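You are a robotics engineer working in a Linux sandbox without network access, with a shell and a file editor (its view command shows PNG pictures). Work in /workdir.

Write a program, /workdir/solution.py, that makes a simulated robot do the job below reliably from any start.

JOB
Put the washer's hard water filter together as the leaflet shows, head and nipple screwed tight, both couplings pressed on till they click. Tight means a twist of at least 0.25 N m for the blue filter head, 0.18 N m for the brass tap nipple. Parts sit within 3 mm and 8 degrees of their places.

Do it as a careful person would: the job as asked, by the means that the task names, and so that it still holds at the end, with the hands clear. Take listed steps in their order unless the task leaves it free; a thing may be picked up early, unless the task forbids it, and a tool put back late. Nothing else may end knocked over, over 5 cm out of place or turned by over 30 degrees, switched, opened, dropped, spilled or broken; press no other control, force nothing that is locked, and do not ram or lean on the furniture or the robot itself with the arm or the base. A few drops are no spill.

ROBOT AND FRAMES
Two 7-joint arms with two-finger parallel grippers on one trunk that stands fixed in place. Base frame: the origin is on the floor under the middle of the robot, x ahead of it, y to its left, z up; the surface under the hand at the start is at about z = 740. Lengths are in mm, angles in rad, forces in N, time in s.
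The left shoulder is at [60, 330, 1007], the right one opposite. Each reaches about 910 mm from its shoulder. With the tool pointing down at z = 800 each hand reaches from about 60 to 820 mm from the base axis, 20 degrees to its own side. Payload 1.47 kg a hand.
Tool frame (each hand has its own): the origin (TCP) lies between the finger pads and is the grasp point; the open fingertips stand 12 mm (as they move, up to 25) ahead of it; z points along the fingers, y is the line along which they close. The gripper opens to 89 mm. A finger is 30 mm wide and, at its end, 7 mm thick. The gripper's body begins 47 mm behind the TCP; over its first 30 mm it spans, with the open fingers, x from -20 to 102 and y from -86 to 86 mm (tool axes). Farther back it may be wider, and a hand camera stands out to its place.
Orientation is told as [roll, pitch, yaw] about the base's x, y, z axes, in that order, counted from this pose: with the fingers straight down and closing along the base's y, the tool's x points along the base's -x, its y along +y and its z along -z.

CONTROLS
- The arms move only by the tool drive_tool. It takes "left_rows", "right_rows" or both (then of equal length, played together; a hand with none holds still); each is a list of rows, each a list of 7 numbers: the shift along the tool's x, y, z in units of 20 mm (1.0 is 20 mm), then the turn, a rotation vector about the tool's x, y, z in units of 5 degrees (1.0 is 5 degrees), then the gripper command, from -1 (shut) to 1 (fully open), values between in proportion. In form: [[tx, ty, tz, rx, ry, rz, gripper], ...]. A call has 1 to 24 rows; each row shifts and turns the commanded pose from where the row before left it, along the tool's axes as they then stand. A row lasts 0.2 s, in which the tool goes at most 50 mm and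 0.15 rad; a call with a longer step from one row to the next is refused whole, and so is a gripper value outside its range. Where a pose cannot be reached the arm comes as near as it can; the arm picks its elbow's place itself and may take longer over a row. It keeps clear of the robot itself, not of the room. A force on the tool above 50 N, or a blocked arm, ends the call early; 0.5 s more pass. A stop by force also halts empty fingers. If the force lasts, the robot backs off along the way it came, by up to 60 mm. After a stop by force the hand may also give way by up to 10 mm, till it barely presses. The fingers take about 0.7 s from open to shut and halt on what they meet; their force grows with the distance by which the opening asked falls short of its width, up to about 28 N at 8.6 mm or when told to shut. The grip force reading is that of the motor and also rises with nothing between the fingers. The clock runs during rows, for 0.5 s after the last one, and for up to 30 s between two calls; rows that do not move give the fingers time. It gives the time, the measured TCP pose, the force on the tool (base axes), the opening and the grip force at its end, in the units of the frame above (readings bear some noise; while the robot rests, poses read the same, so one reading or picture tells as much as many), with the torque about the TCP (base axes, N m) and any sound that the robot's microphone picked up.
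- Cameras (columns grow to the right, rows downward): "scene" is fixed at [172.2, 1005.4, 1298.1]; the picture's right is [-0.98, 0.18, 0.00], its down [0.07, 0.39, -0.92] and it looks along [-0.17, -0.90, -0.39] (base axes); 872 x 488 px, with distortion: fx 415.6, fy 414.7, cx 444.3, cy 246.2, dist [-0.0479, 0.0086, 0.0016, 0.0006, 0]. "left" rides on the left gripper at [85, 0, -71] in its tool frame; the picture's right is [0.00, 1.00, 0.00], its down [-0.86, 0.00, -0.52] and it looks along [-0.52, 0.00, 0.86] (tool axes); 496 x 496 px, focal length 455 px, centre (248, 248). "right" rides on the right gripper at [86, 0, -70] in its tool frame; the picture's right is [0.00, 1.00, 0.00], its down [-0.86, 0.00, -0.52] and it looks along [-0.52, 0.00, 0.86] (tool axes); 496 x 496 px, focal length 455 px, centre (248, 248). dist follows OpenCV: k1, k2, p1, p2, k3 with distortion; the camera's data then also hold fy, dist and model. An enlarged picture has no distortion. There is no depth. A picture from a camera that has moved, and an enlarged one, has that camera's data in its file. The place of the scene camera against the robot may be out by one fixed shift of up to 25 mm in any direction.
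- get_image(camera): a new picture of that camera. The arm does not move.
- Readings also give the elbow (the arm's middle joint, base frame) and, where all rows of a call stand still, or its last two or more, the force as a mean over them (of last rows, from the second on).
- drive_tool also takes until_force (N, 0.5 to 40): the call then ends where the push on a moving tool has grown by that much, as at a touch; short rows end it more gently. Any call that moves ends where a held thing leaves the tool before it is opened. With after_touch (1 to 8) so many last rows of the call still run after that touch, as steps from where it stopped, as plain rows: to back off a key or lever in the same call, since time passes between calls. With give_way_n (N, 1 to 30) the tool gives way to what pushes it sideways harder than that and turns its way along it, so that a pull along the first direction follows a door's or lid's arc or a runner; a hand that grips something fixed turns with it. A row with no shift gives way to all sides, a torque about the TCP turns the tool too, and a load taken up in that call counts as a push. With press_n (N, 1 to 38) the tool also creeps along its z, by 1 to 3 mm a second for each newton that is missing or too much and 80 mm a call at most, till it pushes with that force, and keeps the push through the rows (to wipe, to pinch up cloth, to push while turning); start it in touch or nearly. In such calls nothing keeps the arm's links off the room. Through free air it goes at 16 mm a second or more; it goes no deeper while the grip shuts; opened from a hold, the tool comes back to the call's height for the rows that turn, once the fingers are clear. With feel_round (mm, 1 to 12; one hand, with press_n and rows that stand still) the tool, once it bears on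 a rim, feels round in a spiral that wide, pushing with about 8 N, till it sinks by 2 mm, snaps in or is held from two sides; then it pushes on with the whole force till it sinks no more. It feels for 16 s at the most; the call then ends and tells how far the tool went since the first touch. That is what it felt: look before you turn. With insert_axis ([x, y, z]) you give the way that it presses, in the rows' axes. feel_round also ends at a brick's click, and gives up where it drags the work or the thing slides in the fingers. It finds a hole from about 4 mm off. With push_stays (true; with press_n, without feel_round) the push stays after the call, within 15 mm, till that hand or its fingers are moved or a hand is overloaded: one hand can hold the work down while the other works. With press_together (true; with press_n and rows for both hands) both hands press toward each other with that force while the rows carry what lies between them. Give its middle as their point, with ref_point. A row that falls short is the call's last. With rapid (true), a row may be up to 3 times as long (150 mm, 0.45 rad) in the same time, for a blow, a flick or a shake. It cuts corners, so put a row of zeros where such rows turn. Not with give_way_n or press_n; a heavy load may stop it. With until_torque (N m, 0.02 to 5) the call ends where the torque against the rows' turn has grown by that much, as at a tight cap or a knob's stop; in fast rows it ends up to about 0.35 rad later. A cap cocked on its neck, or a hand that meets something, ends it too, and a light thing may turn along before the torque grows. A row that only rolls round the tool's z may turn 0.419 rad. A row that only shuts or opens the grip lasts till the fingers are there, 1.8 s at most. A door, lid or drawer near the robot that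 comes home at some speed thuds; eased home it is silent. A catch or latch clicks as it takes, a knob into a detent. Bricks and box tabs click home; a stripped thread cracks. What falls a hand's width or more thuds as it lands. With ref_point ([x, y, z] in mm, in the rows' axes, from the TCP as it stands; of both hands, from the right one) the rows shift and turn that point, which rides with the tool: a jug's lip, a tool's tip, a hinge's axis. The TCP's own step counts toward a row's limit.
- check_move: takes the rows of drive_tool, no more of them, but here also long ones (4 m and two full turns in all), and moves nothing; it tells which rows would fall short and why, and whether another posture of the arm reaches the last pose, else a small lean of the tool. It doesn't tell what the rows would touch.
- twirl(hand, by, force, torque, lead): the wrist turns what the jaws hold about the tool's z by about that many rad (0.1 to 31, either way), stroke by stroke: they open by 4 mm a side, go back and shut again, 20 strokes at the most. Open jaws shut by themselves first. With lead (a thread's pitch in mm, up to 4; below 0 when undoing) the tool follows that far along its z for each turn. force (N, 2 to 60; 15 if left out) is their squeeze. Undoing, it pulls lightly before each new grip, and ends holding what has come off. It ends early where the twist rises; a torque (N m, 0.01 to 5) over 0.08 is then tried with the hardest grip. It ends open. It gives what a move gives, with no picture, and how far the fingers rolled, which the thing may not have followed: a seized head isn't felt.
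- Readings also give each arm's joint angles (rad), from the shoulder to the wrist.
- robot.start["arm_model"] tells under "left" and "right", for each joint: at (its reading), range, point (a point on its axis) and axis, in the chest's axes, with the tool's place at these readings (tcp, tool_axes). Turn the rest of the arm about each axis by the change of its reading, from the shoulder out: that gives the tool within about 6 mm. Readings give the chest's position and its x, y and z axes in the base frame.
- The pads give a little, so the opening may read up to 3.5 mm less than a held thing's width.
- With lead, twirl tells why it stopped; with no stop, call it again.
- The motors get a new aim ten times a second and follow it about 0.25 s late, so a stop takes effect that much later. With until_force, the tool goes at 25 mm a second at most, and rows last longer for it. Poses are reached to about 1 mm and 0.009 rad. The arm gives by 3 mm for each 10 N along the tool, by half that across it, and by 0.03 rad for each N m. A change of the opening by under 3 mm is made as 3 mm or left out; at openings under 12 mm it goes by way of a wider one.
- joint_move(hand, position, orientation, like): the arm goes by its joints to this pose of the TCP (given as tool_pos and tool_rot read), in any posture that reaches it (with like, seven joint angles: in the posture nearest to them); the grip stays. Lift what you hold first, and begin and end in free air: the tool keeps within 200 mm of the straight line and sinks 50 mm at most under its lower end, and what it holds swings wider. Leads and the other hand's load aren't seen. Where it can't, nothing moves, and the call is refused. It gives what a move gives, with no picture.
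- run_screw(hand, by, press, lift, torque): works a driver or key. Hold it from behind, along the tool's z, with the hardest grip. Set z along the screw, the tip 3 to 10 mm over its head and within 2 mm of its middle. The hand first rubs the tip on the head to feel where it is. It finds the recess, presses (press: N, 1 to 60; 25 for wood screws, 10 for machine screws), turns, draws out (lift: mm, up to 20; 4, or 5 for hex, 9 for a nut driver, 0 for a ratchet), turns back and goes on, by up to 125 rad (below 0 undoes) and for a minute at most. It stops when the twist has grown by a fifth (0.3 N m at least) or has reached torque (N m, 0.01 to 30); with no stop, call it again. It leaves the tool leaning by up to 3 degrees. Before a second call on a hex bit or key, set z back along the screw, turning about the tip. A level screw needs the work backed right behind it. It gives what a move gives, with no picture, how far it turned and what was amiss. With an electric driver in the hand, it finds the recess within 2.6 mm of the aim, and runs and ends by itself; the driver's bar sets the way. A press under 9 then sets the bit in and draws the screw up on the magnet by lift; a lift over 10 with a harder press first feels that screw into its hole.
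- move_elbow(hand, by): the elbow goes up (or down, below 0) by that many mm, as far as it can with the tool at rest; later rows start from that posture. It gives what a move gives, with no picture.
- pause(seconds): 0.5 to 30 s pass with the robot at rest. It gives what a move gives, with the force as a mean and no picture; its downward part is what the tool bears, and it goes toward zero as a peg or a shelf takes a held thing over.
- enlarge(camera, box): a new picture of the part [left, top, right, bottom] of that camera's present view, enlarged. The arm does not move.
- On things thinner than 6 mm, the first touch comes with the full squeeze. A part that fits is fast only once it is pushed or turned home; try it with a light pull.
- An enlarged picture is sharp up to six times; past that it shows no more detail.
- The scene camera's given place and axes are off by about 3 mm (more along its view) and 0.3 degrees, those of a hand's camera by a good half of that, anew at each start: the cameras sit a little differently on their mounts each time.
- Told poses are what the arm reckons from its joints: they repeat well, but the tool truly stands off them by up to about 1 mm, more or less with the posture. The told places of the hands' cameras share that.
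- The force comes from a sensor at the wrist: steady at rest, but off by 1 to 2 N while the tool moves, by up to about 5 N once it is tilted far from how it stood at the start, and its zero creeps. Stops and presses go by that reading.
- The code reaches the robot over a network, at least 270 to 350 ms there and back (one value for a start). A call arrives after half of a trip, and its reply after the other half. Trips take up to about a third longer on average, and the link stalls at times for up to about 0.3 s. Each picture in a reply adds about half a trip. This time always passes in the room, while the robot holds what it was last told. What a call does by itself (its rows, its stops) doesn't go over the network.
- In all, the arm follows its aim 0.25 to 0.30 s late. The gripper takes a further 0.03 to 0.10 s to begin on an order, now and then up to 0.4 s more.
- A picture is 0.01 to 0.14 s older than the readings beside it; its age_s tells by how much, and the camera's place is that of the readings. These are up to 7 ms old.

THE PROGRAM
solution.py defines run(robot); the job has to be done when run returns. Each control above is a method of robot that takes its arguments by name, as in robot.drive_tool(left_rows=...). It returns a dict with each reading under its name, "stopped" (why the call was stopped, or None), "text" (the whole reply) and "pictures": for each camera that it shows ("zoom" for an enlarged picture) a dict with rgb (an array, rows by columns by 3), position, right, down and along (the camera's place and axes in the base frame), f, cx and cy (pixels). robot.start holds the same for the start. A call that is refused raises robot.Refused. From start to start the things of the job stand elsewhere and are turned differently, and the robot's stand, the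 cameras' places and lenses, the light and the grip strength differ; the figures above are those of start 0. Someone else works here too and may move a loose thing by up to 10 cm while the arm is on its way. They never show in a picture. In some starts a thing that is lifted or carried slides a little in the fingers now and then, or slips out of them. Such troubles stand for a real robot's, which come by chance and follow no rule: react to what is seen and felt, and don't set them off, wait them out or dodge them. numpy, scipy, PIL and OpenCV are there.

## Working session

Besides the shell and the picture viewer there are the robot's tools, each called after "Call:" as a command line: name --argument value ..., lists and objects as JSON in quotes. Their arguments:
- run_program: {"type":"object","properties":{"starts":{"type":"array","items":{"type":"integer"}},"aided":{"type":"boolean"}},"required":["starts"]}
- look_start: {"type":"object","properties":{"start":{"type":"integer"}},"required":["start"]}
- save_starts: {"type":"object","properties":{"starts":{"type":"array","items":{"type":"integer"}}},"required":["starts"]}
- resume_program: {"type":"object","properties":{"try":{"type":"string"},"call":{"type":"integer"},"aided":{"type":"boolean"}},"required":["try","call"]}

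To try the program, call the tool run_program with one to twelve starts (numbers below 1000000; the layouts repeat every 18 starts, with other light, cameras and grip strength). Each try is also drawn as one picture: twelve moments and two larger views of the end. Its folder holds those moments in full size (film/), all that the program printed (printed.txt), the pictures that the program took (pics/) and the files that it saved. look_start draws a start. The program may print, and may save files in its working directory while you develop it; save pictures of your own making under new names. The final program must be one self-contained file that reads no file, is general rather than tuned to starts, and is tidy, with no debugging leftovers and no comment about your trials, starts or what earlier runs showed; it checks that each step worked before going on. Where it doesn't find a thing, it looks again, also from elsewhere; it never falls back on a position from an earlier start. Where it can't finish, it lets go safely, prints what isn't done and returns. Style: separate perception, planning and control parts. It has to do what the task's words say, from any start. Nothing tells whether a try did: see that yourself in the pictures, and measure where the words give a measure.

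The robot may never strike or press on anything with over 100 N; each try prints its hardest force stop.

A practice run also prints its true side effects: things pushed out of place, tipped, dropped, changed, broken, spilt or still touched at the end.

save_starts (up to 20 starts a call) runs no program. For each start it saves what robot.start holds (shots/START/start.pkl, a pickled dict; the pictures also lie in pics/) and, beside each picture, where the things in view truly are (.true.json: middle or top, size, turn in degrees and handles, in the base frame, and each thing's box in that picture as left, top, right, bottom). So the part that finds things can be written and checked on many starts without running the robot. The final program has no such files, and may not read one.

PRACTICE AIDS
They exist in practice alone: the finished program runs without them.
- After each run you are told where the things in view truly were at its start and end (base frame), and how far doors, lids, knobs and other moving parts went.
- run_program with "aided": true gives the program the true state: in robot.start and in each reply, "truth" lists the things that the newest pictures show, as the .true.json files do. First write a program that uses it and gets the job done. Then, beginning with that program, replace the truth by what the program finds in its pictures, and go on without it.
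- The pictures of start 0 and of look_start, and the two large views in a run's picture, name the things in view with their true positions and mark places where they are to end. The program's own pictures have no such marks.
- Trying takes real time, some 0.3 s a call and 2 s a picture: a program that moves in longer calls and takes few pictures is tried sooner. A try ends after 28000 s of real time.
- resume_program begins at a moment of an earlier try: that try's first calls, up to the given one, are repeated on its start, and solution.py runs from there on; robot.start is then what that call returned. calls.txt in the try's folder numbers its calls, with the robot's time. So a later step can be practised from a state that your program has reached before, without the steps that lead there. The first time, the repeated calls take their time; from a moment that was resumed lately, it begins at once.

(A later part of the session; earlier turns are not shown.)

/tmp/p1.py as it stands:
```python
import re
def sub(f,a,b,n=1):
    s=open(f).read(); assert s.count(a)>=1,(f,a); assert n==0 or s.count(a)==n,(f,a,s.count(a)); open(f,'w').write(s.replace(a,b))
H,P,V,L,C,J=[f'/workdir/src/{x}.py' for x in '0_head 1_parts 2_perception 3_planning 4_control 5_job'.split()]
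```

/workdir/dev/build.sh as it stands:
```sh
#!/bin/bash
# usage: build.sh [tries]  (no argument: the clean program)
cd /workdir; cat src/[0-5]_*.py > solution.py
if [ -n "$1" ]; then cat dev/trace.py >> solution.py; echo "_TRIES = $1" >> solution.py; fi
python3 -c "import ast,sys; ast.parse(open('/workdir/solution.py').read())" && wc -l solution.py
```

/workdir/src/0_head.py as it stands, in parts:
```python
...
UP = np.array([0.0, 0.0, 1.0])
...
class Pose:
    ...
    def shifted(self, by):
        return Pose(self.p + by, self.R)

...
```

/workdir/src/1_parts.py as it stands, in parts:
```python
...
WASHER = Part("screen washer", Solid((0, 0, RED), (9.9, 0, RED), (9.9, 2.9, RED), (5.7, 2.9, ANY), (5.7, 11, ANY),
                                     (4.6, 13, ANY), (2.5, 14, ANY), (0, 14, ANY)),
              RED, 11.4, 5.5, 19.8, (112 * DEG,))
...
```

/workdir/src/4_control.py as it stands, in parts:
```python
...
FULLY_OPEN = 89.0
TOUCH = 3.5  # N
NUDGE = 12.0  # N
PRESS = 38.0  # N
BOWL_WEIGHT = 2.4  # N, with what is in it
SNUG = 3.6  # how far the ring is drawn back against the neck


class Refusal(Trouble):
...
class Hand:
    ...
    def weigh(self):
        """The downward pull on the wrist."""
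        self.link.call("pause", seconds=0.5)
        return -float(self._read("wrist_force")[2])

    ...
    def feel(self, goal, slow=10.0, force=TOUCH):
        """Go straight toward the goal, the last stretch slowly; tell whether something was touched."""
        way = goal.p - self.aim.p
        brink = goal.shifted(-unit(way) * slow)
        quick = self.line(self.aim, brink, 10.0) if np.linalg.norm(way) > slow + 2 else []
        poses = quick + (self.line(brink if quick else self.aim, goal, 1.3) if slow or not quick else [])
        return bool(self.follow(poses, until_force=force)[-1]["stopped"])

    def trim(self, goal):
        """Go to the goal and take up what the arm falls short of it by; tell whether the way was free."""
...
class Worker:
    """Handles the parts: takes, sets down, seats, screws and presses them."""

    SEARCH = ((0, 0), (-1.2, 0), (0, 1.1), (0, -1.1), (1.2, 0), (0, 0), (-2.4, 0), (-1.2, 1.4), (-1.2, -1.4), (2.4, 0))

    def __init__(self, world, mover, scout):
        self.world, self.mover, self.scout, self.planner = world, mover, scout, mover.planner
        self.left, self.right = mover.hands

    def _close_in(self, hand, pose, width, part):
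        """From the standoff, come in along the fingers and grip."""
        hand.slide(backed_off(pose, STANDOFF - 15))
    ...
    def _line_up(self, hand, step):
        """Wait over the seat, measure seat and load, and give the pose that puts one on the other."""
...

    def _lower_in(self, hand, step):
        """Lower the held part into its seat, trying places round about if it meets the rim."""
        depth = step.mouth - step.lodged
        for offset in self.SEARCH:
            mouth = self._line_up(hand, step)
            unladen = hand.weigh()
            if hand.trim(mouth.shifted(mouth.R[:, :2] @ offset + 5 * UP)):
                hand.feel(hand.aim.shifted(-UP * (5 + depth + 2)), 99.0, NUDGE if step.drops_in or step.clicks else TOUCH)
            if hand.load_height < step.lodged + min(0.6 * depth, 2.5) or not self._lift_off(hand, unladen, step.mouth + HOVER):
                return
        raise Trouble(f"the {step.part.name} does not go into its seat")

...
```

```bash
cd /workdir; grep -h CALIBRATED runs/0{2[6-9],3[0-5]}_*/log.txt | python3 -c "
import sys,re,numpy as np
v=np.array([[float(x) for x in re.findall(r'-?\d+\.\d*',l.split('CALIBRATED')[1])] for l in sys.stdin]); print(len(v),v.mean(0).round(2),v.std(0).round(2))"; cat src/3_planning.py
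```

```text
72 [ 0.12 -0.02  0.66 -0.72  0.08 -0.07 -0.04] [0.05 0.96 1.08 1.94 1.15 1.46 0.9 ]
# =====================================================================================
# Planning
# =====================================================================================

LEANS = np.array([0, -6, 6, -12, 12, -18, 18]) * DEG
FINGER_HALF_WIDTH = 15.0
STANDOFF = 75.0  # how far back along its fingers a hand waits before it closes in
HOVER = 62.0  # how far over its seat a held part waits
HOLD_OPENING = 78.0
ARMS_APART = 20.0
ARM_GAP_WORTH = 4.0  # the elbow is always near the wall, so a small gap there counts as much as a wide one at the hand
MIDFIELD = np.array([470.0, -100.0, TABLE])


class Arm:
    """The kinematics of one arm, for many poses at once, with its elbow up."""

    WRIST_REACH = 641.0
    FREE = [0, 1, 3, 4, 5]

    def __init__(self, model, chest):
        self.at, self.limits = np.array(model["at"]), np.array(model["range"])
        self.points, self.axes = chest.apply(model["point"]), unit(model["axis"]) @ chest.R.T
        self.tool = chest @ Pose(np.array(model["tcp"]), Rotation.from_matrix(np.transpose(model["tool_axes"])).as_matrix())
        self.shoulder = self.points[0]
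        self.side = np.sign(self.shoulder[1])  # 1 for the left arm, -1 for the right
        place, heading = ((260, 530, 1080), -50) if self.side > 0 else ((280, -365, 1080), 80)
        self.parking = Pose(np.array(place, float), tool_axes(heading * DEG))
        self.parked = self.solve([self.parking])[0]

    def forward(self, angles):
        """The tool's places and axes, and a point on each joint's axis with that axis."""
        count = len(angles)
        turns = turn((self.axes * (angles - self.at)[..., None]).reshape(-1, 3)).reshape(count, 7, 3, 3)
        rotation, shift = np.tile(np.eye(3), (count, 1, 1)), np.zeros((count, 3))
        points, axes = np.empty((count, 7, 3)), np.empty((count, 7, 3))
        for i in range(7):
            points[:, i], axes[:, i] = rotation @ self.points[i] + shift, rotation @ self.axes[i]
            rotation = rotation @ turns[:, i]
            shift = points[:, i] - rotation @ self.points[i]
        return shift + rotation @ self.tool.p, rotation @ self.tool.R, points, axes

    def balls(self, angles):
        """Centres and radii of balls that contain the arm, whose forearm bulges outward; the last three contain its hand."""
        places, frames, points, axes = self.forward(angles)
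        elbow, wrist = points[:, 3], points[:, 5]
        back = -axes[:, 4] * np.sign(np.sum(axes[:, 4] * (wrist - elbow), 1, keepdims=True))
        elbow_out, wrist_out = self.side * axes[:, 3], self.side * axes[:, 5]
        balls = [(self.shoulder + k * (elbow - self.shoulder), 60) for k in (0.25, 0.5, 0.75, 1.0)]
        balls += [(elbow + 72 * elbow_out, 66), (wrist + 272 * back + 60 * elbow_out, 55)]
        balls += [(wrist + k * back, 50) for k in (270, 210, 150)]
        balls += [(wrist + 70 * back + 50 * wrist_out, 40), (wrist + 50 * wrist_out, 48), (wrist, 58)]
        balls += [(places + frames @ point, radius) for *point, radius in (
            (0, 0, -300, 52), (0, 0, -247, 52), (0, 0, -208, 42), (0, 0, -170, 42), (0, 0, -100, 62), (0, 0, -30, 62), (85, 0, -85, 35))]
        centres, radii = zip(*balls)
        return np.stack(centres, 1), np.array(radii, float)

    def solve(self, poses):
        """Joint angles for the poses, and how awkward each posture is (inf where there is none)."""
        places, goals = np.array([pose.p for pose in poses]), np.array([pose.R for pose in poses])
        outward = places - 247 * goals[..., 2] - self.shoulder
        angles = np.tile([0.0, 0.2, 0.0, 1.7, 0.0, 1.2, 0.0], (len(poses), 1))
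        angles[:, 0] = self.axes[0, 2] * np.arctan2(outward[:, 1], outward[:, 0])
        for _ in range(18):
            tips, frames, points, axes = self.forward(angles)
            error = np.hstack([(places - tips) / 300, goals[..., 2] - frames[..., 2]])
            slopes = np.concatenate([np.cross(axes, tips[:, None] - points) / 300,
                                     np.cross(axes, frames[:, None, :, 2])], 2)[:, self.FREE]
            step = np.linalg.solve(slopes @ slopes.transpose(0, 2, 1) + 1e-3 * np.eye(5), slopes @ error[..., None])[..., 0]
            angles[:, self.FREE] += step * 0.5 / np.maximum(np.abs(step).max(1, keepdims=True), 0.5)
        tips, frames, points, _ = self.forward(angles)
        across = np.einsum("nij,ni->nj", frames, goals[..., 0])
        angles[:, 6] = wrap(np.sign(self.axes[6] @ self.tool.z) * np.arctan2(across[:, 1], across[:, 0]))
        spare = np.minimum(angles - self.limits[:, 0], self.limits[:, 1] - angles).min(1)
        stretch = np.linalg.norm(points[:, 5] - self.shoulder, axis=1)
        cost = (2 * ramp(spare, 0.5, 0.1) + 3 * ramp(stretch, 590, self.WRIST_REACH) + 3 * ramp(stretch, 280, 180)
                + 5 * ramp(angles[:, 5], 0.7, 0.3) + ramp(np.abs(angles[:, 4]), 0.8, 1.8))
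        possible = ((np.linalg.norm(places - tips, axis=1) < 2) & (np.linalg.norm(error, axis=1) < 0.02) & (spare > 0.12)
                    & (stretch < self.WRIST_REACH) & (angles[:, 5] > 0.3))
        return angles, np.where(possible, cost, np.inf)


def spread_over(*spans, spacing=17.0):
    """Points on the faces of a box."""
    grids = [np.linspace(low, high, max(2, int(abs(high - low) / spacing) + 2)) for low, high in spans]
    return [point for point in product(*grids) if any(v in span for v, span in zip(point, spans))]


@lru_cache(maxsize=100)
def hand_points(opening):
    """Points on the fingers, and on the rest of the hand with its camera, in the tool frame."""
    tip, inner = finger_reach(opening), opening / 2
    finger = (spread_over((-15, 15), (inner, inner + 7), (tip, tip - 11))
              + spread_over((-15, 15), (inner + 13, inner + 14), (tip - 11, tip - 37)))
    link = [point for x in (-12, 12) for point in np.linspace((x, inner + 22, tip - 34), (x, 53 + 0.4 * opening, -35 - 0.35 * opening), 4)]
    camera = [(x, y, z) for x, z in ((74, -79), (99, -64), (111, -84), (86, -98), (92, -81), (62, -106), (45, -117))
              for y in (-14, 0, 14)]
    body = (spread_over((-22, 28), (-53, 53), (-45, -100)) + spread_over((-38, 38), (-50, 50), (-110, -180), spacing=25.0)
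            + spread_over((-57, -40), (-25, 25), (-80, -118), spacing=25.0))
    mirror = np.array([1, -1, 1])
    return np.vstack([finger, finger * mirror]), np.vstack([link, link * mirror, camera, body])


def outline_points(part):
    """Points on a part's outside, in its own frame."""
    if part is BOWL:
        return np.vstack([part.shape.rim[::8], outline_points(FLANGE) + UP * (NECK_TOP - 3)])
    return np.concatenate([Solid.around(radius, height, HEADINGS[::2]) for radius, height in part.shape.corners])


@dataclass
class World:
    """What is believed: the room, the loose things and what has been fitted so far."""

    room: Room = field(default_factory=Room)
    things: dict = field(default_factory=dict)
    fitted: dict = field(default_factory=dict)  # the height of each fitted part's origin
    fast: set = field(default_factory=set)  # the parts that were felt to get tight or heard to click
    last_seen: dict = field(default_factory=dict)
    rest: np.ndarray = None  # where the ring's wooden rest stands
    station: np.ndarray = None  # where the bowl was found to be well placed

    def forget(self, part):
        self.last_seen[part] = self.things.pop(part).middle

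    def seat(self, part, height):
        """The part upright at this height over its place in the filter."""
        bowl = self.things[BOWL].pose
        aside = SPIGOT_PLACE if part in (GREY_COUPLING, SPIGOT) else 0.0
        return Thing(part, bowl @ Pose(np.array([aside, 0.0, height]), np.eye(3)))

    def landmark(self, part=None):
        """What shows best where this part's seat is."""
        if part is GREY_COUPLING:
            return self.seat(SPIGOT, BASE_HEIGHT)
        for top in (NIPPLE, HEAD):
            if top in self.fitted:
                return self.seat(top, self.fitted[top])
        return self.seat(ROD, ROD_HEIGHT)

    def posts_of(self, thing, ignore=()):
        """Upright cylinders (x, y, radius, top) that contain the thing."""
        shape = thing.part.shape
        if thing.part is not BOWL:
            ends = [thing.pose.p + thing.pose.z * shape.height * k for k in (0.25, 0.75)]
            lying = np.hypot(*thing.pose.z[:2])
            top = thing.middle[2] + shape.height / 2 * abs(thing.pose.z[2]) + shape.radius * lying
            radius = REST_RADIUS if thing.part is RING and thing.raised else shape.radius + 3 * lying
            return [(*end[:2], radius, top) for end in ends]
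        spans = [(x, 31.0, BASE_HEIGHT) for x in (-5.0, 20.0, 45.0)] + [(0.0, 28.0, NECK_TOP), (SPIGOT_PLACE, 7.0, SPIGOT_TOP)]
        spans += [(SPIGOT_PLACE * (part is GREY_COUPLING), part.shape.radius, height + part.shape.height)
                  for part, height in self.fitted.items() if part not in ignore]
        return [(*thing.pose.apply([x, 0, 0])[:2], radius, TABLE + top) for x, radius, top in spans]

    def posts(self, ignore=()):
        posts = [post for part, thing in self.things.items() if part not in ignore for post in self.posts_of(thing, ignore)]
        if BOWL not in self.things and BOWL in self.last_seen:
            posts.append((*self.last_seen[BOWL][:2], 130.0, TABLE + 185))
        taking_ring = RING in ignore and RING in self.things and self.things[RING].raised
        if self.rest is not None and not taking_ring:
            posts.append((*self.rest[:2], REST_RADIUS, TABLE + REST_HEIGHT))
        return np.array(posts + self.room.clutter).reshape(-1, 4)

    def room_at(self, places, ignore=()):
        """How much bare table there is round each place."""
        posts = self.posts(ignore)
        gaps = np.linalg.norm(places[:, None, :2] - posts[:, :2], axis=2) - posts[:, 2]
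        return np.minimum(gaps.min(1, initial=np.inf), self.room.inset(places) - 15)


@dataclass(frozen=True)
class Grasp:
    """Where a hand takes a thing, and how the thing then sits in its tool frame."""

    hand: object
    pose: Pose
    load: Thing
    width: float
    cost: float

    @property
    def opening(self):
        return self.width + {RING: 10.0, BOWL: 24.0}.get(self.load.part, 18.0)


def fingers_at(tips, axes, width):
    """The tool pose that puts the middle of the fingertips here."""
    return Pose(tips - finger_reach(width) * axes[:, 2], axes)


def backed_off(pose, distance=STANDOFF):
    return pose.shifted(-distance * pose.z)


def top_grasps(hand, thing, lean, higher=0.0):
    """Grasps of an upright thing from above, with the hand leaning so far toward its camera."""
    part = thing.part
    upright = thing.pose if part is BOWL else Pose(thing.pose.p, np.eye(3))
    walls = product((RING_WALL, -RING_WALL), (0, 5 * DEG, 10 * DEG)) if part is RING else [(0.0, 0.0)]
    for (aside, side), heading in product(walls, HEADINGS):
        axes = tool_axes(heading, lean)
        tips = upright.p + UP * (part.tips + higher + 9 * abs(np.sin(lean))) + aside * axes[:, 1]
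        load = Thing(part, fingers_at(tips, axes, part.width).inverse() @ upright)
        pose = fingers_at(tips, tool_axes(heading, lean, side * np.sign(aside)), part.width)
        swing = abs(load.pose.R[0, 0]) if part is BOWL else 0.0
        yield Grasp(hand, pose, load, part.width, (0.45 * abs(lean) + 0.5 * side) / DEG + swing)


def rim_grasps(hand, ring):
    """Grasps of the wall of a ring that lies on the rim of the neck; the higher it is there, the better."""
    for heading, aside in product(HEADINGS, (RING_WALL, -RING_WALL)):
        axes = tool_axes(heading)
        outward = aside * axes[:, 1]
        tips = at_height(ring.pose.p + outward * np.cos(ring.tilt), TABLE + NECK_TOP + 0.8)
        pose = fingers_at(tips, axes, RING.width)
        yield Grasp(hand, pose, Thing(RING, pose.inverse() @ ring.pose), RING.width, 15 * outward @ ring.pose.z)


def side_grasps(hand, thing, leans, side=0.0):
    """Grasps across a lying thing, with the hand leaning toward its top and by `side` round its axis."""
    part, heading = thing.part, thing.heading
    lying = Pose(thing.pose.p, tilted(heading, thing.tilt))
    for lean, camera_low in product(leans, (True, False)):
        axes = tool_axes(heading, lean) if camera_low else tool_axes(heading + np.pi, -lean)
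        half_edge = FINGER_HALF_WIDTH * (level(heading) * np.cos(lean) - UP * np.sin(lean))
        rise = TABLE + 2.0 + 22 * abs(side) + max(-2 * half_edge[2], 0.0) - lying.p[2]
        corner = lying.p + UP * rise + level(heading) * (1.5 - rise * lying.z[2]) / np.sin(thing.tilt)
        load = fingers_at(corner + half_edge, axes, part.girth).inverse() @ lying
        yield Grasp(hand, lying.rolled(side) @ load.inverse(), Thing(part, load), part.girth, 0.4 * abs(side) / DEG)


def cheapest(options, costs, what):
    if not len(options) or not np.isfinite(np.min(costs)):
        raise NoWay(f"no way to {what}")
    return options[int(np.argmin(costs))]


class Planner:
    """Chooses poses and routes that the arms reach and that keep clear of everything."""

    def __init__(self, world, hands):
        self.world, self.hands = world, hands
        self.dead_ends = []  # hands and poses that have not worked

    def clearance(self, hand, angles, opening, poses=None, load=None, ignore=(), landing=False):
        """The least gap round hand, load and arm in each posture.

        Goal `poses` count on the other arm being parked. In a `landing` fingers and load may come to the table.
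        """
        other = next(h for h in self.hands if h is not hand)
        places, frames = hand.arm.forward(angles)[:2]
        if poses is not None:
            places, frames = np.array([pose.p for pose in poses]), np.array([pose.R for pose in poses])
        fingers, body = hand_points(round(opening))
        carried = load.pose.apply(outline_points(load.part)) if load else np.zeros((0, 3))
        points = places[:, None] + np.vstack([body, fingers, carried]) @ frames.transpose(0, 2, 1)
        centres, radii = hand.arm.balls(angles)
        its_centres, its_radii = other.arm.balls(other.joints[None] if poses is None else other.arm.parked)
        between = np.linalg.norm(centres[:, :, None] - its_centres, axis=3) - radii[:, None] - its_radii
        centres, radii = centres[:, :-3], radii[:-3]
        gaps = [points[:, :len(body) if landing else None, 2] - TABLE, self.world.room.clearance(points),
                centres[..., 2] - TABLE - radii, between.min(2) - ARMS_APART,
                ARM_GAP_WORTH * (self.world.room.clearance(centres) - radii)]
        lowest = points[..., 2].min(0)
        for x, y, radius, top in self.world.posts(ignore):
            low = points[:, lowest < top + 40]
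            beside, above = np.hypot(low[..., 0] - x, low[..., 1] - y) - radius, low[..., 2] - top
            gaps.append(np.where((beside > 0) & (above > 0), np.hypot(beside, above), np.maximum(beside, above)))
< truncated lines 270-292 >
...en(some):
                standoffs = [backed_off(poses[i], distance) for i in some]
                costs[some] += 0.3 * self.rate(hand, standoffs, opening, least, ignore=ignore)
        return costs

    def ranked(self, grasps):
        """Those of the grasps that can be made, the easiest first."""
        rated = []
        for hand in self.hands:
            own = [grasp for grasp in grasps if grasp.hand is hand]
            if own:
                costs = self.rate_landings(hand, [grasp.pose for grasp in own], own[0].opening, [own[0].load.part])
                rated += [replace(g, cost=g.cost + c) for g, c in zip(own, costs) if np.isfinite(g.cost + c)]
        return sorted(rated, key=lambda grasp: grasp.cost)

    # Fitting parts

    def seatings(self, hand, step, load, width):
        """Tool poses that hold the load on the rim of its seat, and how awkward each is."""
        mouth, depth = self.world.seat(step.part, step.mouth).pose, step.mouth - (step.home if step.clicks else step.lodged)
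        poses = [mouth.rolled(heading) @ load.pose.inverse() for heading in HEADINGS]
        ignore = [step.part] if step.part is GREY_COUPLING else [step.part, BOWL]
        costs = self.rate(hand, [pose.shifted(-depth * UP) for pose in poses], width + 12, ignore=ignore, landing=True)
        costs += 0.3 * self.rate(hand, [pose.shifted(HOVER * UP) for pose in poses], width + 12, ignore=ignore)
        over_all = max(HOVER, 210 - step.mouth) if YELLOW_COUPLING in self.world.fitted else HOVER
        return poses, costs + 0.5 * hand.arm.solve([pose.shifted(over_all * UP) for pose in poses])[1]

    def grasp_to_fit(self, thing, step):
        """The best grasp of an upright part with which it can also be fitted, or None."""
        grasps = []
        for hand, lean in product(self.hands, (0.0,) if thing.part is RING else LEANS):
            own = list(top_grasps(hand, thing, lean))
            onward = self.seatings(hand, step, own[0].load, thing.part.width)[1].min()
            grasps += [replace(grasp, cost=grasp.cost + onward) for grasp in own if np.isfinite(onward)]
        return next(iter(self.ranked(grasps)), None)

    def grasp_on_seat(self, step, seen):
        """The best grasp of a part on its seat."""
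        grasps, costs = [], []
        for hand, lean in product(self.hands, LEANS if step.clicks else (0.0,)):
            own = list(rim_grasps(hand, seen) if step.part is RING else top_grasps(hand, seen, lean))
            ignore = [step.part] if step.part is GREY_COUPLING else [BOWL]
            ratings = self.rate_landings(hand, [grasp.pose for grasp in own], own[0].width + 12, ignore)
            grasps += own
            costs += [grasp.cost + rating for grasp, rating in zip(own, ratings)]
        return cheapest(grasps, costs, f"take hold of the {step.part.name}")

    def fingertips_at(self, tips, opening, along):
        """A hand and its pose, pointing down, with the middle of its fingertips here and their line nearly this way."""
        poses = [fingers_at(tips, tool_axes(heading), opening) for heading in HEADINGS]
        askew = np.array([10 * abs(pose.R[:, 0] @ along) for pose in poses])
        costs = [self.rate_landings(hand, poses, opening, [BOWL]) + askew for hand in self.hands]
        return cheapest(list(product(self.hands, poses)), np.concatenate(costs), "reach the top of the filter")

    # Moving things about on the table

    def _places(self, spacing):
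        places = np.array(list(product(np.arange(300, 680, spacing), np.arange(-420, 200, spacing), [TABLE])))
        return places[self.world.room.inset(places) > 55]

    def free_spots(self, hand, part, near, count):
        """Roomy places on the table that the hand reaches with ease, not too far from here."""
        places = self._places(20.0)
        room = self.world.room_at(places, [part])
        reach = np.linalg.norm((places - hand.arm.shoulder)[:, :2], axis=1)
        costs = (0.06 * np.linalg.norm(places - near, axis=1) + 0.2 * np.maximum(np.abs(reach - 470) - 60, 0)
                 - np.minimum(room, 90) + 0.4 * np.maximum(170 - self.world.room.inset(places), 0))
        if BOWL in self.world.things:
            costs += 0.5 * np.maximum(190 - np.linalg.norm(places - self.world.things[BOWL].pose.p, axis=1), 0)
        spots = []
        for i in np.argsort(costs):
            if room[i] > part.shape.radius + 20 and len(spots) < count and all(level_distance(places[i], s) > 70 for s in spots):
                spots.append(places[i])
        return spots

    def _landings(self, hand, load, opening, goals_for):
        goals, costs = goals_for(hand)
        poses = [goal.pose @ load.pose.inverse() for goal in goals]
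        return goals, (costs + self.rate_landings(hand, poses, opening, [load.part], load) if goals else costs)

    def _best_move(self, grasps, goals_for, what):
        """The best of the grasps for reaching one of the goals, which `goals_for` lists with their costs."""
        goals_for = lru_cache(goals_for)
        costs = [grasp.cost + self._landings(grasp.hand, grasp.load, grasp.opening, goals_for)[1].min(initial=np.inf)
                 for grasp in grasps]
        return cheapest([replace(grasp, cost=cost) for grasp, cost in zip(grasps, costs)], costs, what), goals_for

    def landing(self, hand, goals_for):
        """The best of the goals for what the hand holds, as it holds it."""
        return cheapest(*self._landings(hand, hand.load, hand.opening + 18, goals_for), f"put the {hand.load.part.name} down")

    def _resting_goals(self, hand, part, near, tilts):
        ways = list(product(enumerate(self.free_spots(hand, part, at_height(near, TABLE), 5)), HEADINGS[::2], tilts))
        return ([resting(part, spot, heading, tilt) for (_, spot), heading, tilt in ways],
                np.array([0.5 * rank + 8 * (tilt - tilts[0]) for (rank, _), _, tilt in ways]))

    def stand_up(self, thing):
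        """How to take a lying thing and set it on its foot; let go a little aslant, it rights itself."""
        leans = np.arange(25, 61, 5) * DEG
        grasps = self.ranked([grasp for hand in self.hands for grasp in side_grasps(hand, thing, leans)])
        return self._best_move(grasps[:7], lambda hand: self._resting_goals(hand, thing.part, thing.middle, (6 * DEG, 14 * DEG)),
                               f"stand the {thing.part.name} up")

    def shift(self, thing):
        """How to bring a thing, as it rests, to where there is more room to handle it."""
        lying = thing.tilt > 30 * DEG

        def goals_for(hand):
            goals, costs = self._resting_goals(hand, thing.part, MIDFIELD, (thing.tilt * lying,))
            if lying and goals:
                onward = [list(side_grasps(hand, goal, [50 * DEG]))[1] for goal in goals]
                costs = costs + self.rate_landings(hand, [g.pose for g in onward], onward[0].opening, [thing.part])
            return goals, costs

        if lying:
            grasps = [g for hand, side in product(self.hands, (0, -10, 10, -18, 18))
                      for g in side_grasps(hand, thing, np.arange(-30, 31, 10) * DEG, side * DEG)]
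        else:
            leans = (0,) if thing.part is RING else (0, -10, 10, -20)
            grasps = [g for hand, lean in product(self.hands, leans) for g in top_grasps(hand, thing, lean * DEG)]
        return self._best_move(self.ranked(grasps)[:3], goals_for, f"shift the {thing.part.name}")

    def prepare(self, thing):
        """How to make a thing fit to be taken: stand it up if it lies and that is easy enough, else shift it."""
        moves, costs = [], []
        for plan, detour in ((self.stand_up, 0.0), (self.shift, 14.0))[thing.tilt < 30 * DEG:]:
            if min(costs, default=np.inf) > detour:
                with suppress(NoWay):
                    moves.append(plan(thing))
                    costs.append(moves[-1][0].cost + detour)
        return cheapest(moves, costs, f"handle the {thing.part.name}")

    def put_aside(self, hand):
        """Where to set down what the hand holds, in the attitude in which it is held."""
        held = Thing(hand.load.part, hand.pose @ hand.load.pose)
        tilts = (held.tilt,) if held.tilt > 30 * DEG else (0.0,)
        return self.landing(hand, lambda _: self._resting_goals(hand, held.part, held.middle, tilts))

    # The bowl's station

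    @staticmethod
    def hold_pose(bowl):
        """Where the left hand pinches the base, leaning in over the spigot."""
        axes = tool_axes(heading_of(bowl.R[:, 0]), 37 * DEG)
        return fingers_at(bowl.apply([55.0, 0.0, 2.0]) - FINGER_HALF_WIDTH * axes[:, 0], axes, 2 * BASE_HALF_WIDTH)

    def rate_stations(self, bowls):
        """How awkward the job would be with the bowl at each of these poses."""
        left = self.hands[0]
        gone = [BOWL] + [step.part for step in LEAFLET[:4]] + [HEAD]
        costs = self.rate_landings(left, [self.hold_pose(bowl) for bowl in bowls], HOLD_OPENING, gone)
        costs += np.array([4 * abs(wrap(heading_of(bowl.R[:, 0]) - 80 * DEG)) ** 2 for bowl in bowls])
        for hand, height in zip(self.hands, (220.0, 290.0)):
            away = [heading_of(bowl.p - hand.arm.shoulder) for bowl in bowls]
            costs += hand.arm.solve([Pose(bowl.p + height * UP, tool_axes(h)) for bowl, h in zip(bowls, away)])[1]
            costs += [3 * ramp(level_distance(bowl.p, hand.arm.shoulder), 540, 660) for bowl in bowls]
        axis, toe = (self.world.room_at(np.array([bowl.apply([x, 0, 0]) for bowl in bowls]), [BOWL]) for x in (0, 45))
        return np.where(np.minimum(axis, toe) < 42, np.inf, costs + 8 * ramp(axis, 105, 45) ** 2 + 2 * ramp(toe, 70, 40))

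    def move_to_station(self, elsewhere=False):
        """How to bring the bowl to where both hands can work on it; None if it is well placed and may stay."""
        bowl = self.world.things[BOWL]
        places = self._places(20.0)
        places = places[(self.world.room_at(places, [BOWL]) > 42) & (places[:, 1] > -220)]
        stations = [Pose(place, tilted(heading * DEG)) for place in places for heading in (55, 75, 95)]
        costs = self.rate_stations([bowl.pose] + stations)
        if elsewhere:
            costs[1:] += [20 * ramp(level_distance(station.p, bowl.pose.p), 170, 100) for station in stations]
        elif costs[0] < costs.min() + 3:
            return None
        costs = costs[1:] + 0.004 * np.array([level_distance(station.p, bowl.pose.p) for station in stations])
        best = np.argsort(costs)[:25]
        higher = 24.0 if HEAD in self.world.fast else 0.0
        leans = (40, 50) if NIPPLE in self.world.fitted else (0, -8, 8)
        grasps = self.ranked([g for hand, lean in product(self.hands, leans) for g in top_grasps(hand, bowl, lean * DEG, higher)])
        return self._best_move(grasps[:14], lambda _: ([Thing(BOWL, stations[i]) for i in best], costs[best]), "move the bowl")

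    def screwing_grip(self, hand, point):
        """The roll of a grip at this point on the filter from which the wrist turns freely both ways."""
        grips = [Pose(point, tool_axes(heading)) for heading in HEADINGS]
        costs = self.rate(hand, grips, 66, ignore=[BOWL]) + 2 * np.abs(hand.arm.solve(grips)[0][:, 6])
        return cheapest(grips, costs, "turn the part")

    # Looking and travelling

    def viewpoint(self, hands, target, distance, slope, heading):
        """A hand and its pose to see the target from this far, as nearly as may be from this side."""
        options, costs = [], []
        for hand in hands:
            mount = hand.lens.mount
            frames = [tool_axes(heading + offset, np.arccos(-mount.z[0]) - slope) for offset in HEADINGS]
            poses = [Pose(target - axes @ (mount.p + distance * mount.z), axes) for axes in frames]
            options += [(hand, pose) for pose in poses]
            costs += list(self.rate(hand, poses, hand.opening, 20.0) + 6 * np.abs(wrap(HEADINGS)))
        return cheapest(options, costs, "get a view")

    def opposite_views(self, hand, point):
        """Four poses over a point: from two opposite sides, each near and far."""
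        rounds = [[Pose(point + UP * height, tool_axes(heading + side)) for side, height in
                   ((0, 110), (0, 35), (np.pi, 35), (np.pi, 110))] for heading in HEADINGS]
        costs = self.rate(hand, sum(rounds, []), hand.opening, 10.0).reshape(-1, 4).sum(1)
        return cheapest(rounds, costs, "look at the bowl from both sides")

    def _leg_is_clear(self, hand, start, end):
        """Whether the straight way between two postures has room, and more of it far from its ends."""
        angles = np.linspace(start, end, 8 + int(12 * np.abs(end - start).max()))
        places, frames = hand.arm.forward(angles)[:2]
        astray = np.linalg.norm(np.cross(places - places[0], unit(places[-1] - places[0])), axis=1).max()
        if astray > 180 or places[:, 2].min() < min(places[[0, -1], 2]) - 40:
            return False
        gaps = self.clearance(hand, angles, hand.opening, load=hand.load, ignore=[hand.load.part] if hand.load else ())
        sweep = level_distance(places[0], places[-1]) + 100 * np.linalg.norm(turn_between(frames[0], frames[-1]))
        growth = np.linspace(0, 0.1 * sweep, len(gaps))
        return (gaps >= np.minimum(np.minimum(gaps[0] + growth, gaps[-1] + growth[::-1]) - 3, 22)).all()

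    def routes(self, hand, goal):
        """Clear routes to the goal, the shortest first, as lists of (pose, joint angles)."""
        def above(pose):
            outward = at_height(pose.p - hand.arm.shoulder, 0.0)
            ways = [UP, UP - 0.45 * unit(outward)][:1 + (np.linalg.norm(outward) > 590)]
            return [pose.shifted(way * (z - pose.p[2])) for z in (835, 875, 925, 985, 1050) if z > pose.p[2] + 10 for way in ways]

        side = hand.arm.side
        hubs = [Pose(np.array([x, y * side, 1060.0]), tool_axes(heading))
                for x, y in ((300, 365), (430, 200), (450, 0))
                for heading in (heading_of(hand.pose.R[:, 0]), heading_of(goal.R[:, 0]), -0.3 * side)]
        poses, stages = [hand.pose, goal], []
        for stage in (above(hand.pose), hubs, above(goal)):
            stages.append([()] + [(len(poses) + i,) for i in range(len(stage))])
            poses += stage
        angles, costs = hand.arm.solve(poses)
        angles[0], costs[0] = hand.joints, 0.0
        ways = [(0, *sum(stops, ()), 1) for stops in product(*stages)]
        ways = [way for way in ways if np.isfinite(costs[list(way)]).all()]
        is_clear = lru_cache(None)(lambda start, end: self._leg_is_clear(hand, angles[start], angles[end]))
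        for way in sorted(ways, key=lambda way: (0.4 + np.linalg.norm(np.diff(angles[list(way)], axis=0), axis=1)).sum()):
            if is_clear(*way[-2:]) and all(is_clear(*leg) for leg in zip(way, way[1:])):
                yield [(poses[i], angles[i]) for i in way[1:]]
```

```bash
cd /workdir; python3 - <<'E'
exec(open('/tmp/p1.py').read())
sub(C,'''        """Lower the held part into its seat, trying places round about if it meets the rim."""
        depth = step.mouth - step.lodged
        for offset in self.SEARCH:
            mouth = self._line_up(hand, step)
            unladen = hand.weigh()
            if hand.trim(mouth.shifted(mouth.R[:, :2] @ offset + 5 * UP)):
                hand.feel(hand.aim.shifted(-UP * (5 + depth + 2)), 99.0, NUDGE if step.drops_in or step.clicks else TOUCH)
''','''        """Lower the held part into its seat, trying places round about if it meets the rim."""
        depth = step.mouth - step.lodged
        for tries, offset in enumerate(self.SEARCH - [0.0 if step.clicks else SIGHT_BIAS, 0.0]):
            mouth = self._line_up(hand, step)
            unladen = hand.weigh()
            if hand.trim(mouth.shifted(mouth.R[:, :2] @ offset + 5 * UP)):
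                hand.feel(hand.aim.shifted(-UP * (5 + depth + 2)), 99.0, self._push(step, tries))
''')
sub(C,'''    def _lower_in(self, hand, step):''','''    @staticmethod
    def _push(step, tries):
        """How hard to lower a part: a push on the rim would tip the washer, and a tipped washer takes a push to flatten."""
        if step.pitch:
            return TOUCH if tries < 2 else SHOVE
        return TOUCH if step.part is WASHER else NUDGE

    def _lower_in(self, hand, step):''')
sub(C,'''TOUCH = 3.5  # N
NUDGE = 12.0  # N
PRESS = 38.0  # N
''','''TOUCH, SHOVE, NUDGE, PRESS = 3.5, 8.0, 12.0, 38.0  # N
''')
sub(C,'''SNUG = 3.6  # how far the ring is drawn back against the neck
''','''SNUG = 3.6  # how far the ring is drawn back against the neck
SIGHT_BIAS = 0.7  # a held part sits this much nearer the camera than it seems to, against a seat farther off
''')
sub(C,'''    SEARCH = ((0, 0), (-1.2, 0), (0, 1.1), (0, -1.1), (1.2, 0), (0, 0), (-2.4, 0), (-1.2, 1.4), (-1.2, -1.4), (2.4, 0))''','''    SEARCH = np.array([(0, 0), (-1.1, 0), (1.1, 0), (0, 1.1), (0, -1.1), (0, 0), (-2.2, 0), (-1, 1.4), (-1, -1.4), (2.2, 0)])''')
s=open(C).read().replace('SHOVE','PROD'); open(C,'w').write(s)
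E
dev/build.sh 12; python3 dev/fake.py "range(0,18,5)" 2>&1 | tail
```

```text
2335 solution.py
0 OK  11s jm89 st[520.  60.]75 bowl:r0/5 stee:l0/0 whit:r0/4 gree:l6/6 oran:r0/1 seal:l0/0 head:r0/0 scre:r0/1 tap:r35/4 tap:r0/2 yell:r30/4 yell:r0/3 grey:r45/16 grey:r0/4 grey:l12/12 
5 OK  8s jm87 st[520.  20.]75 bowl:r0/7 stee:l0/0 whit:l0/2 gree:l0/1 oran:l0/0 seal:r10/8 head:r0/1 scre:r0/4 tap:r30/3 tap:r0/0 yell:r10/3 yell:r30/4 yell:r0/0 grey:r55/12 grey:r12/14 
10 OK  8s jm99 st[ 440. -140.]75 bowl:l0/9 stee:r0/0 whit:l0/1 gree:l0/2 oran:l0/0 seal:r0/0 head:r0/0 scre:r0/0 tap:r20/5 tap:r30/2 tap:r0/0 yell:r30/5 yell:r0/0 grey:r21/13 grey:r30/3 grey:r12/11 
15 OK  7s jm81 st[440.  80.]75 bowl:r0/4 stee:l0/1 whit:l0/1 gree:l0/2 oran:r0/0 seal:l0/0 head:l0/1 scre:r0/3 tap:r30/2 tap:r0/1 yell:r25/6 yell:r0/1 grey:r60/7 grey:r12/13 
```

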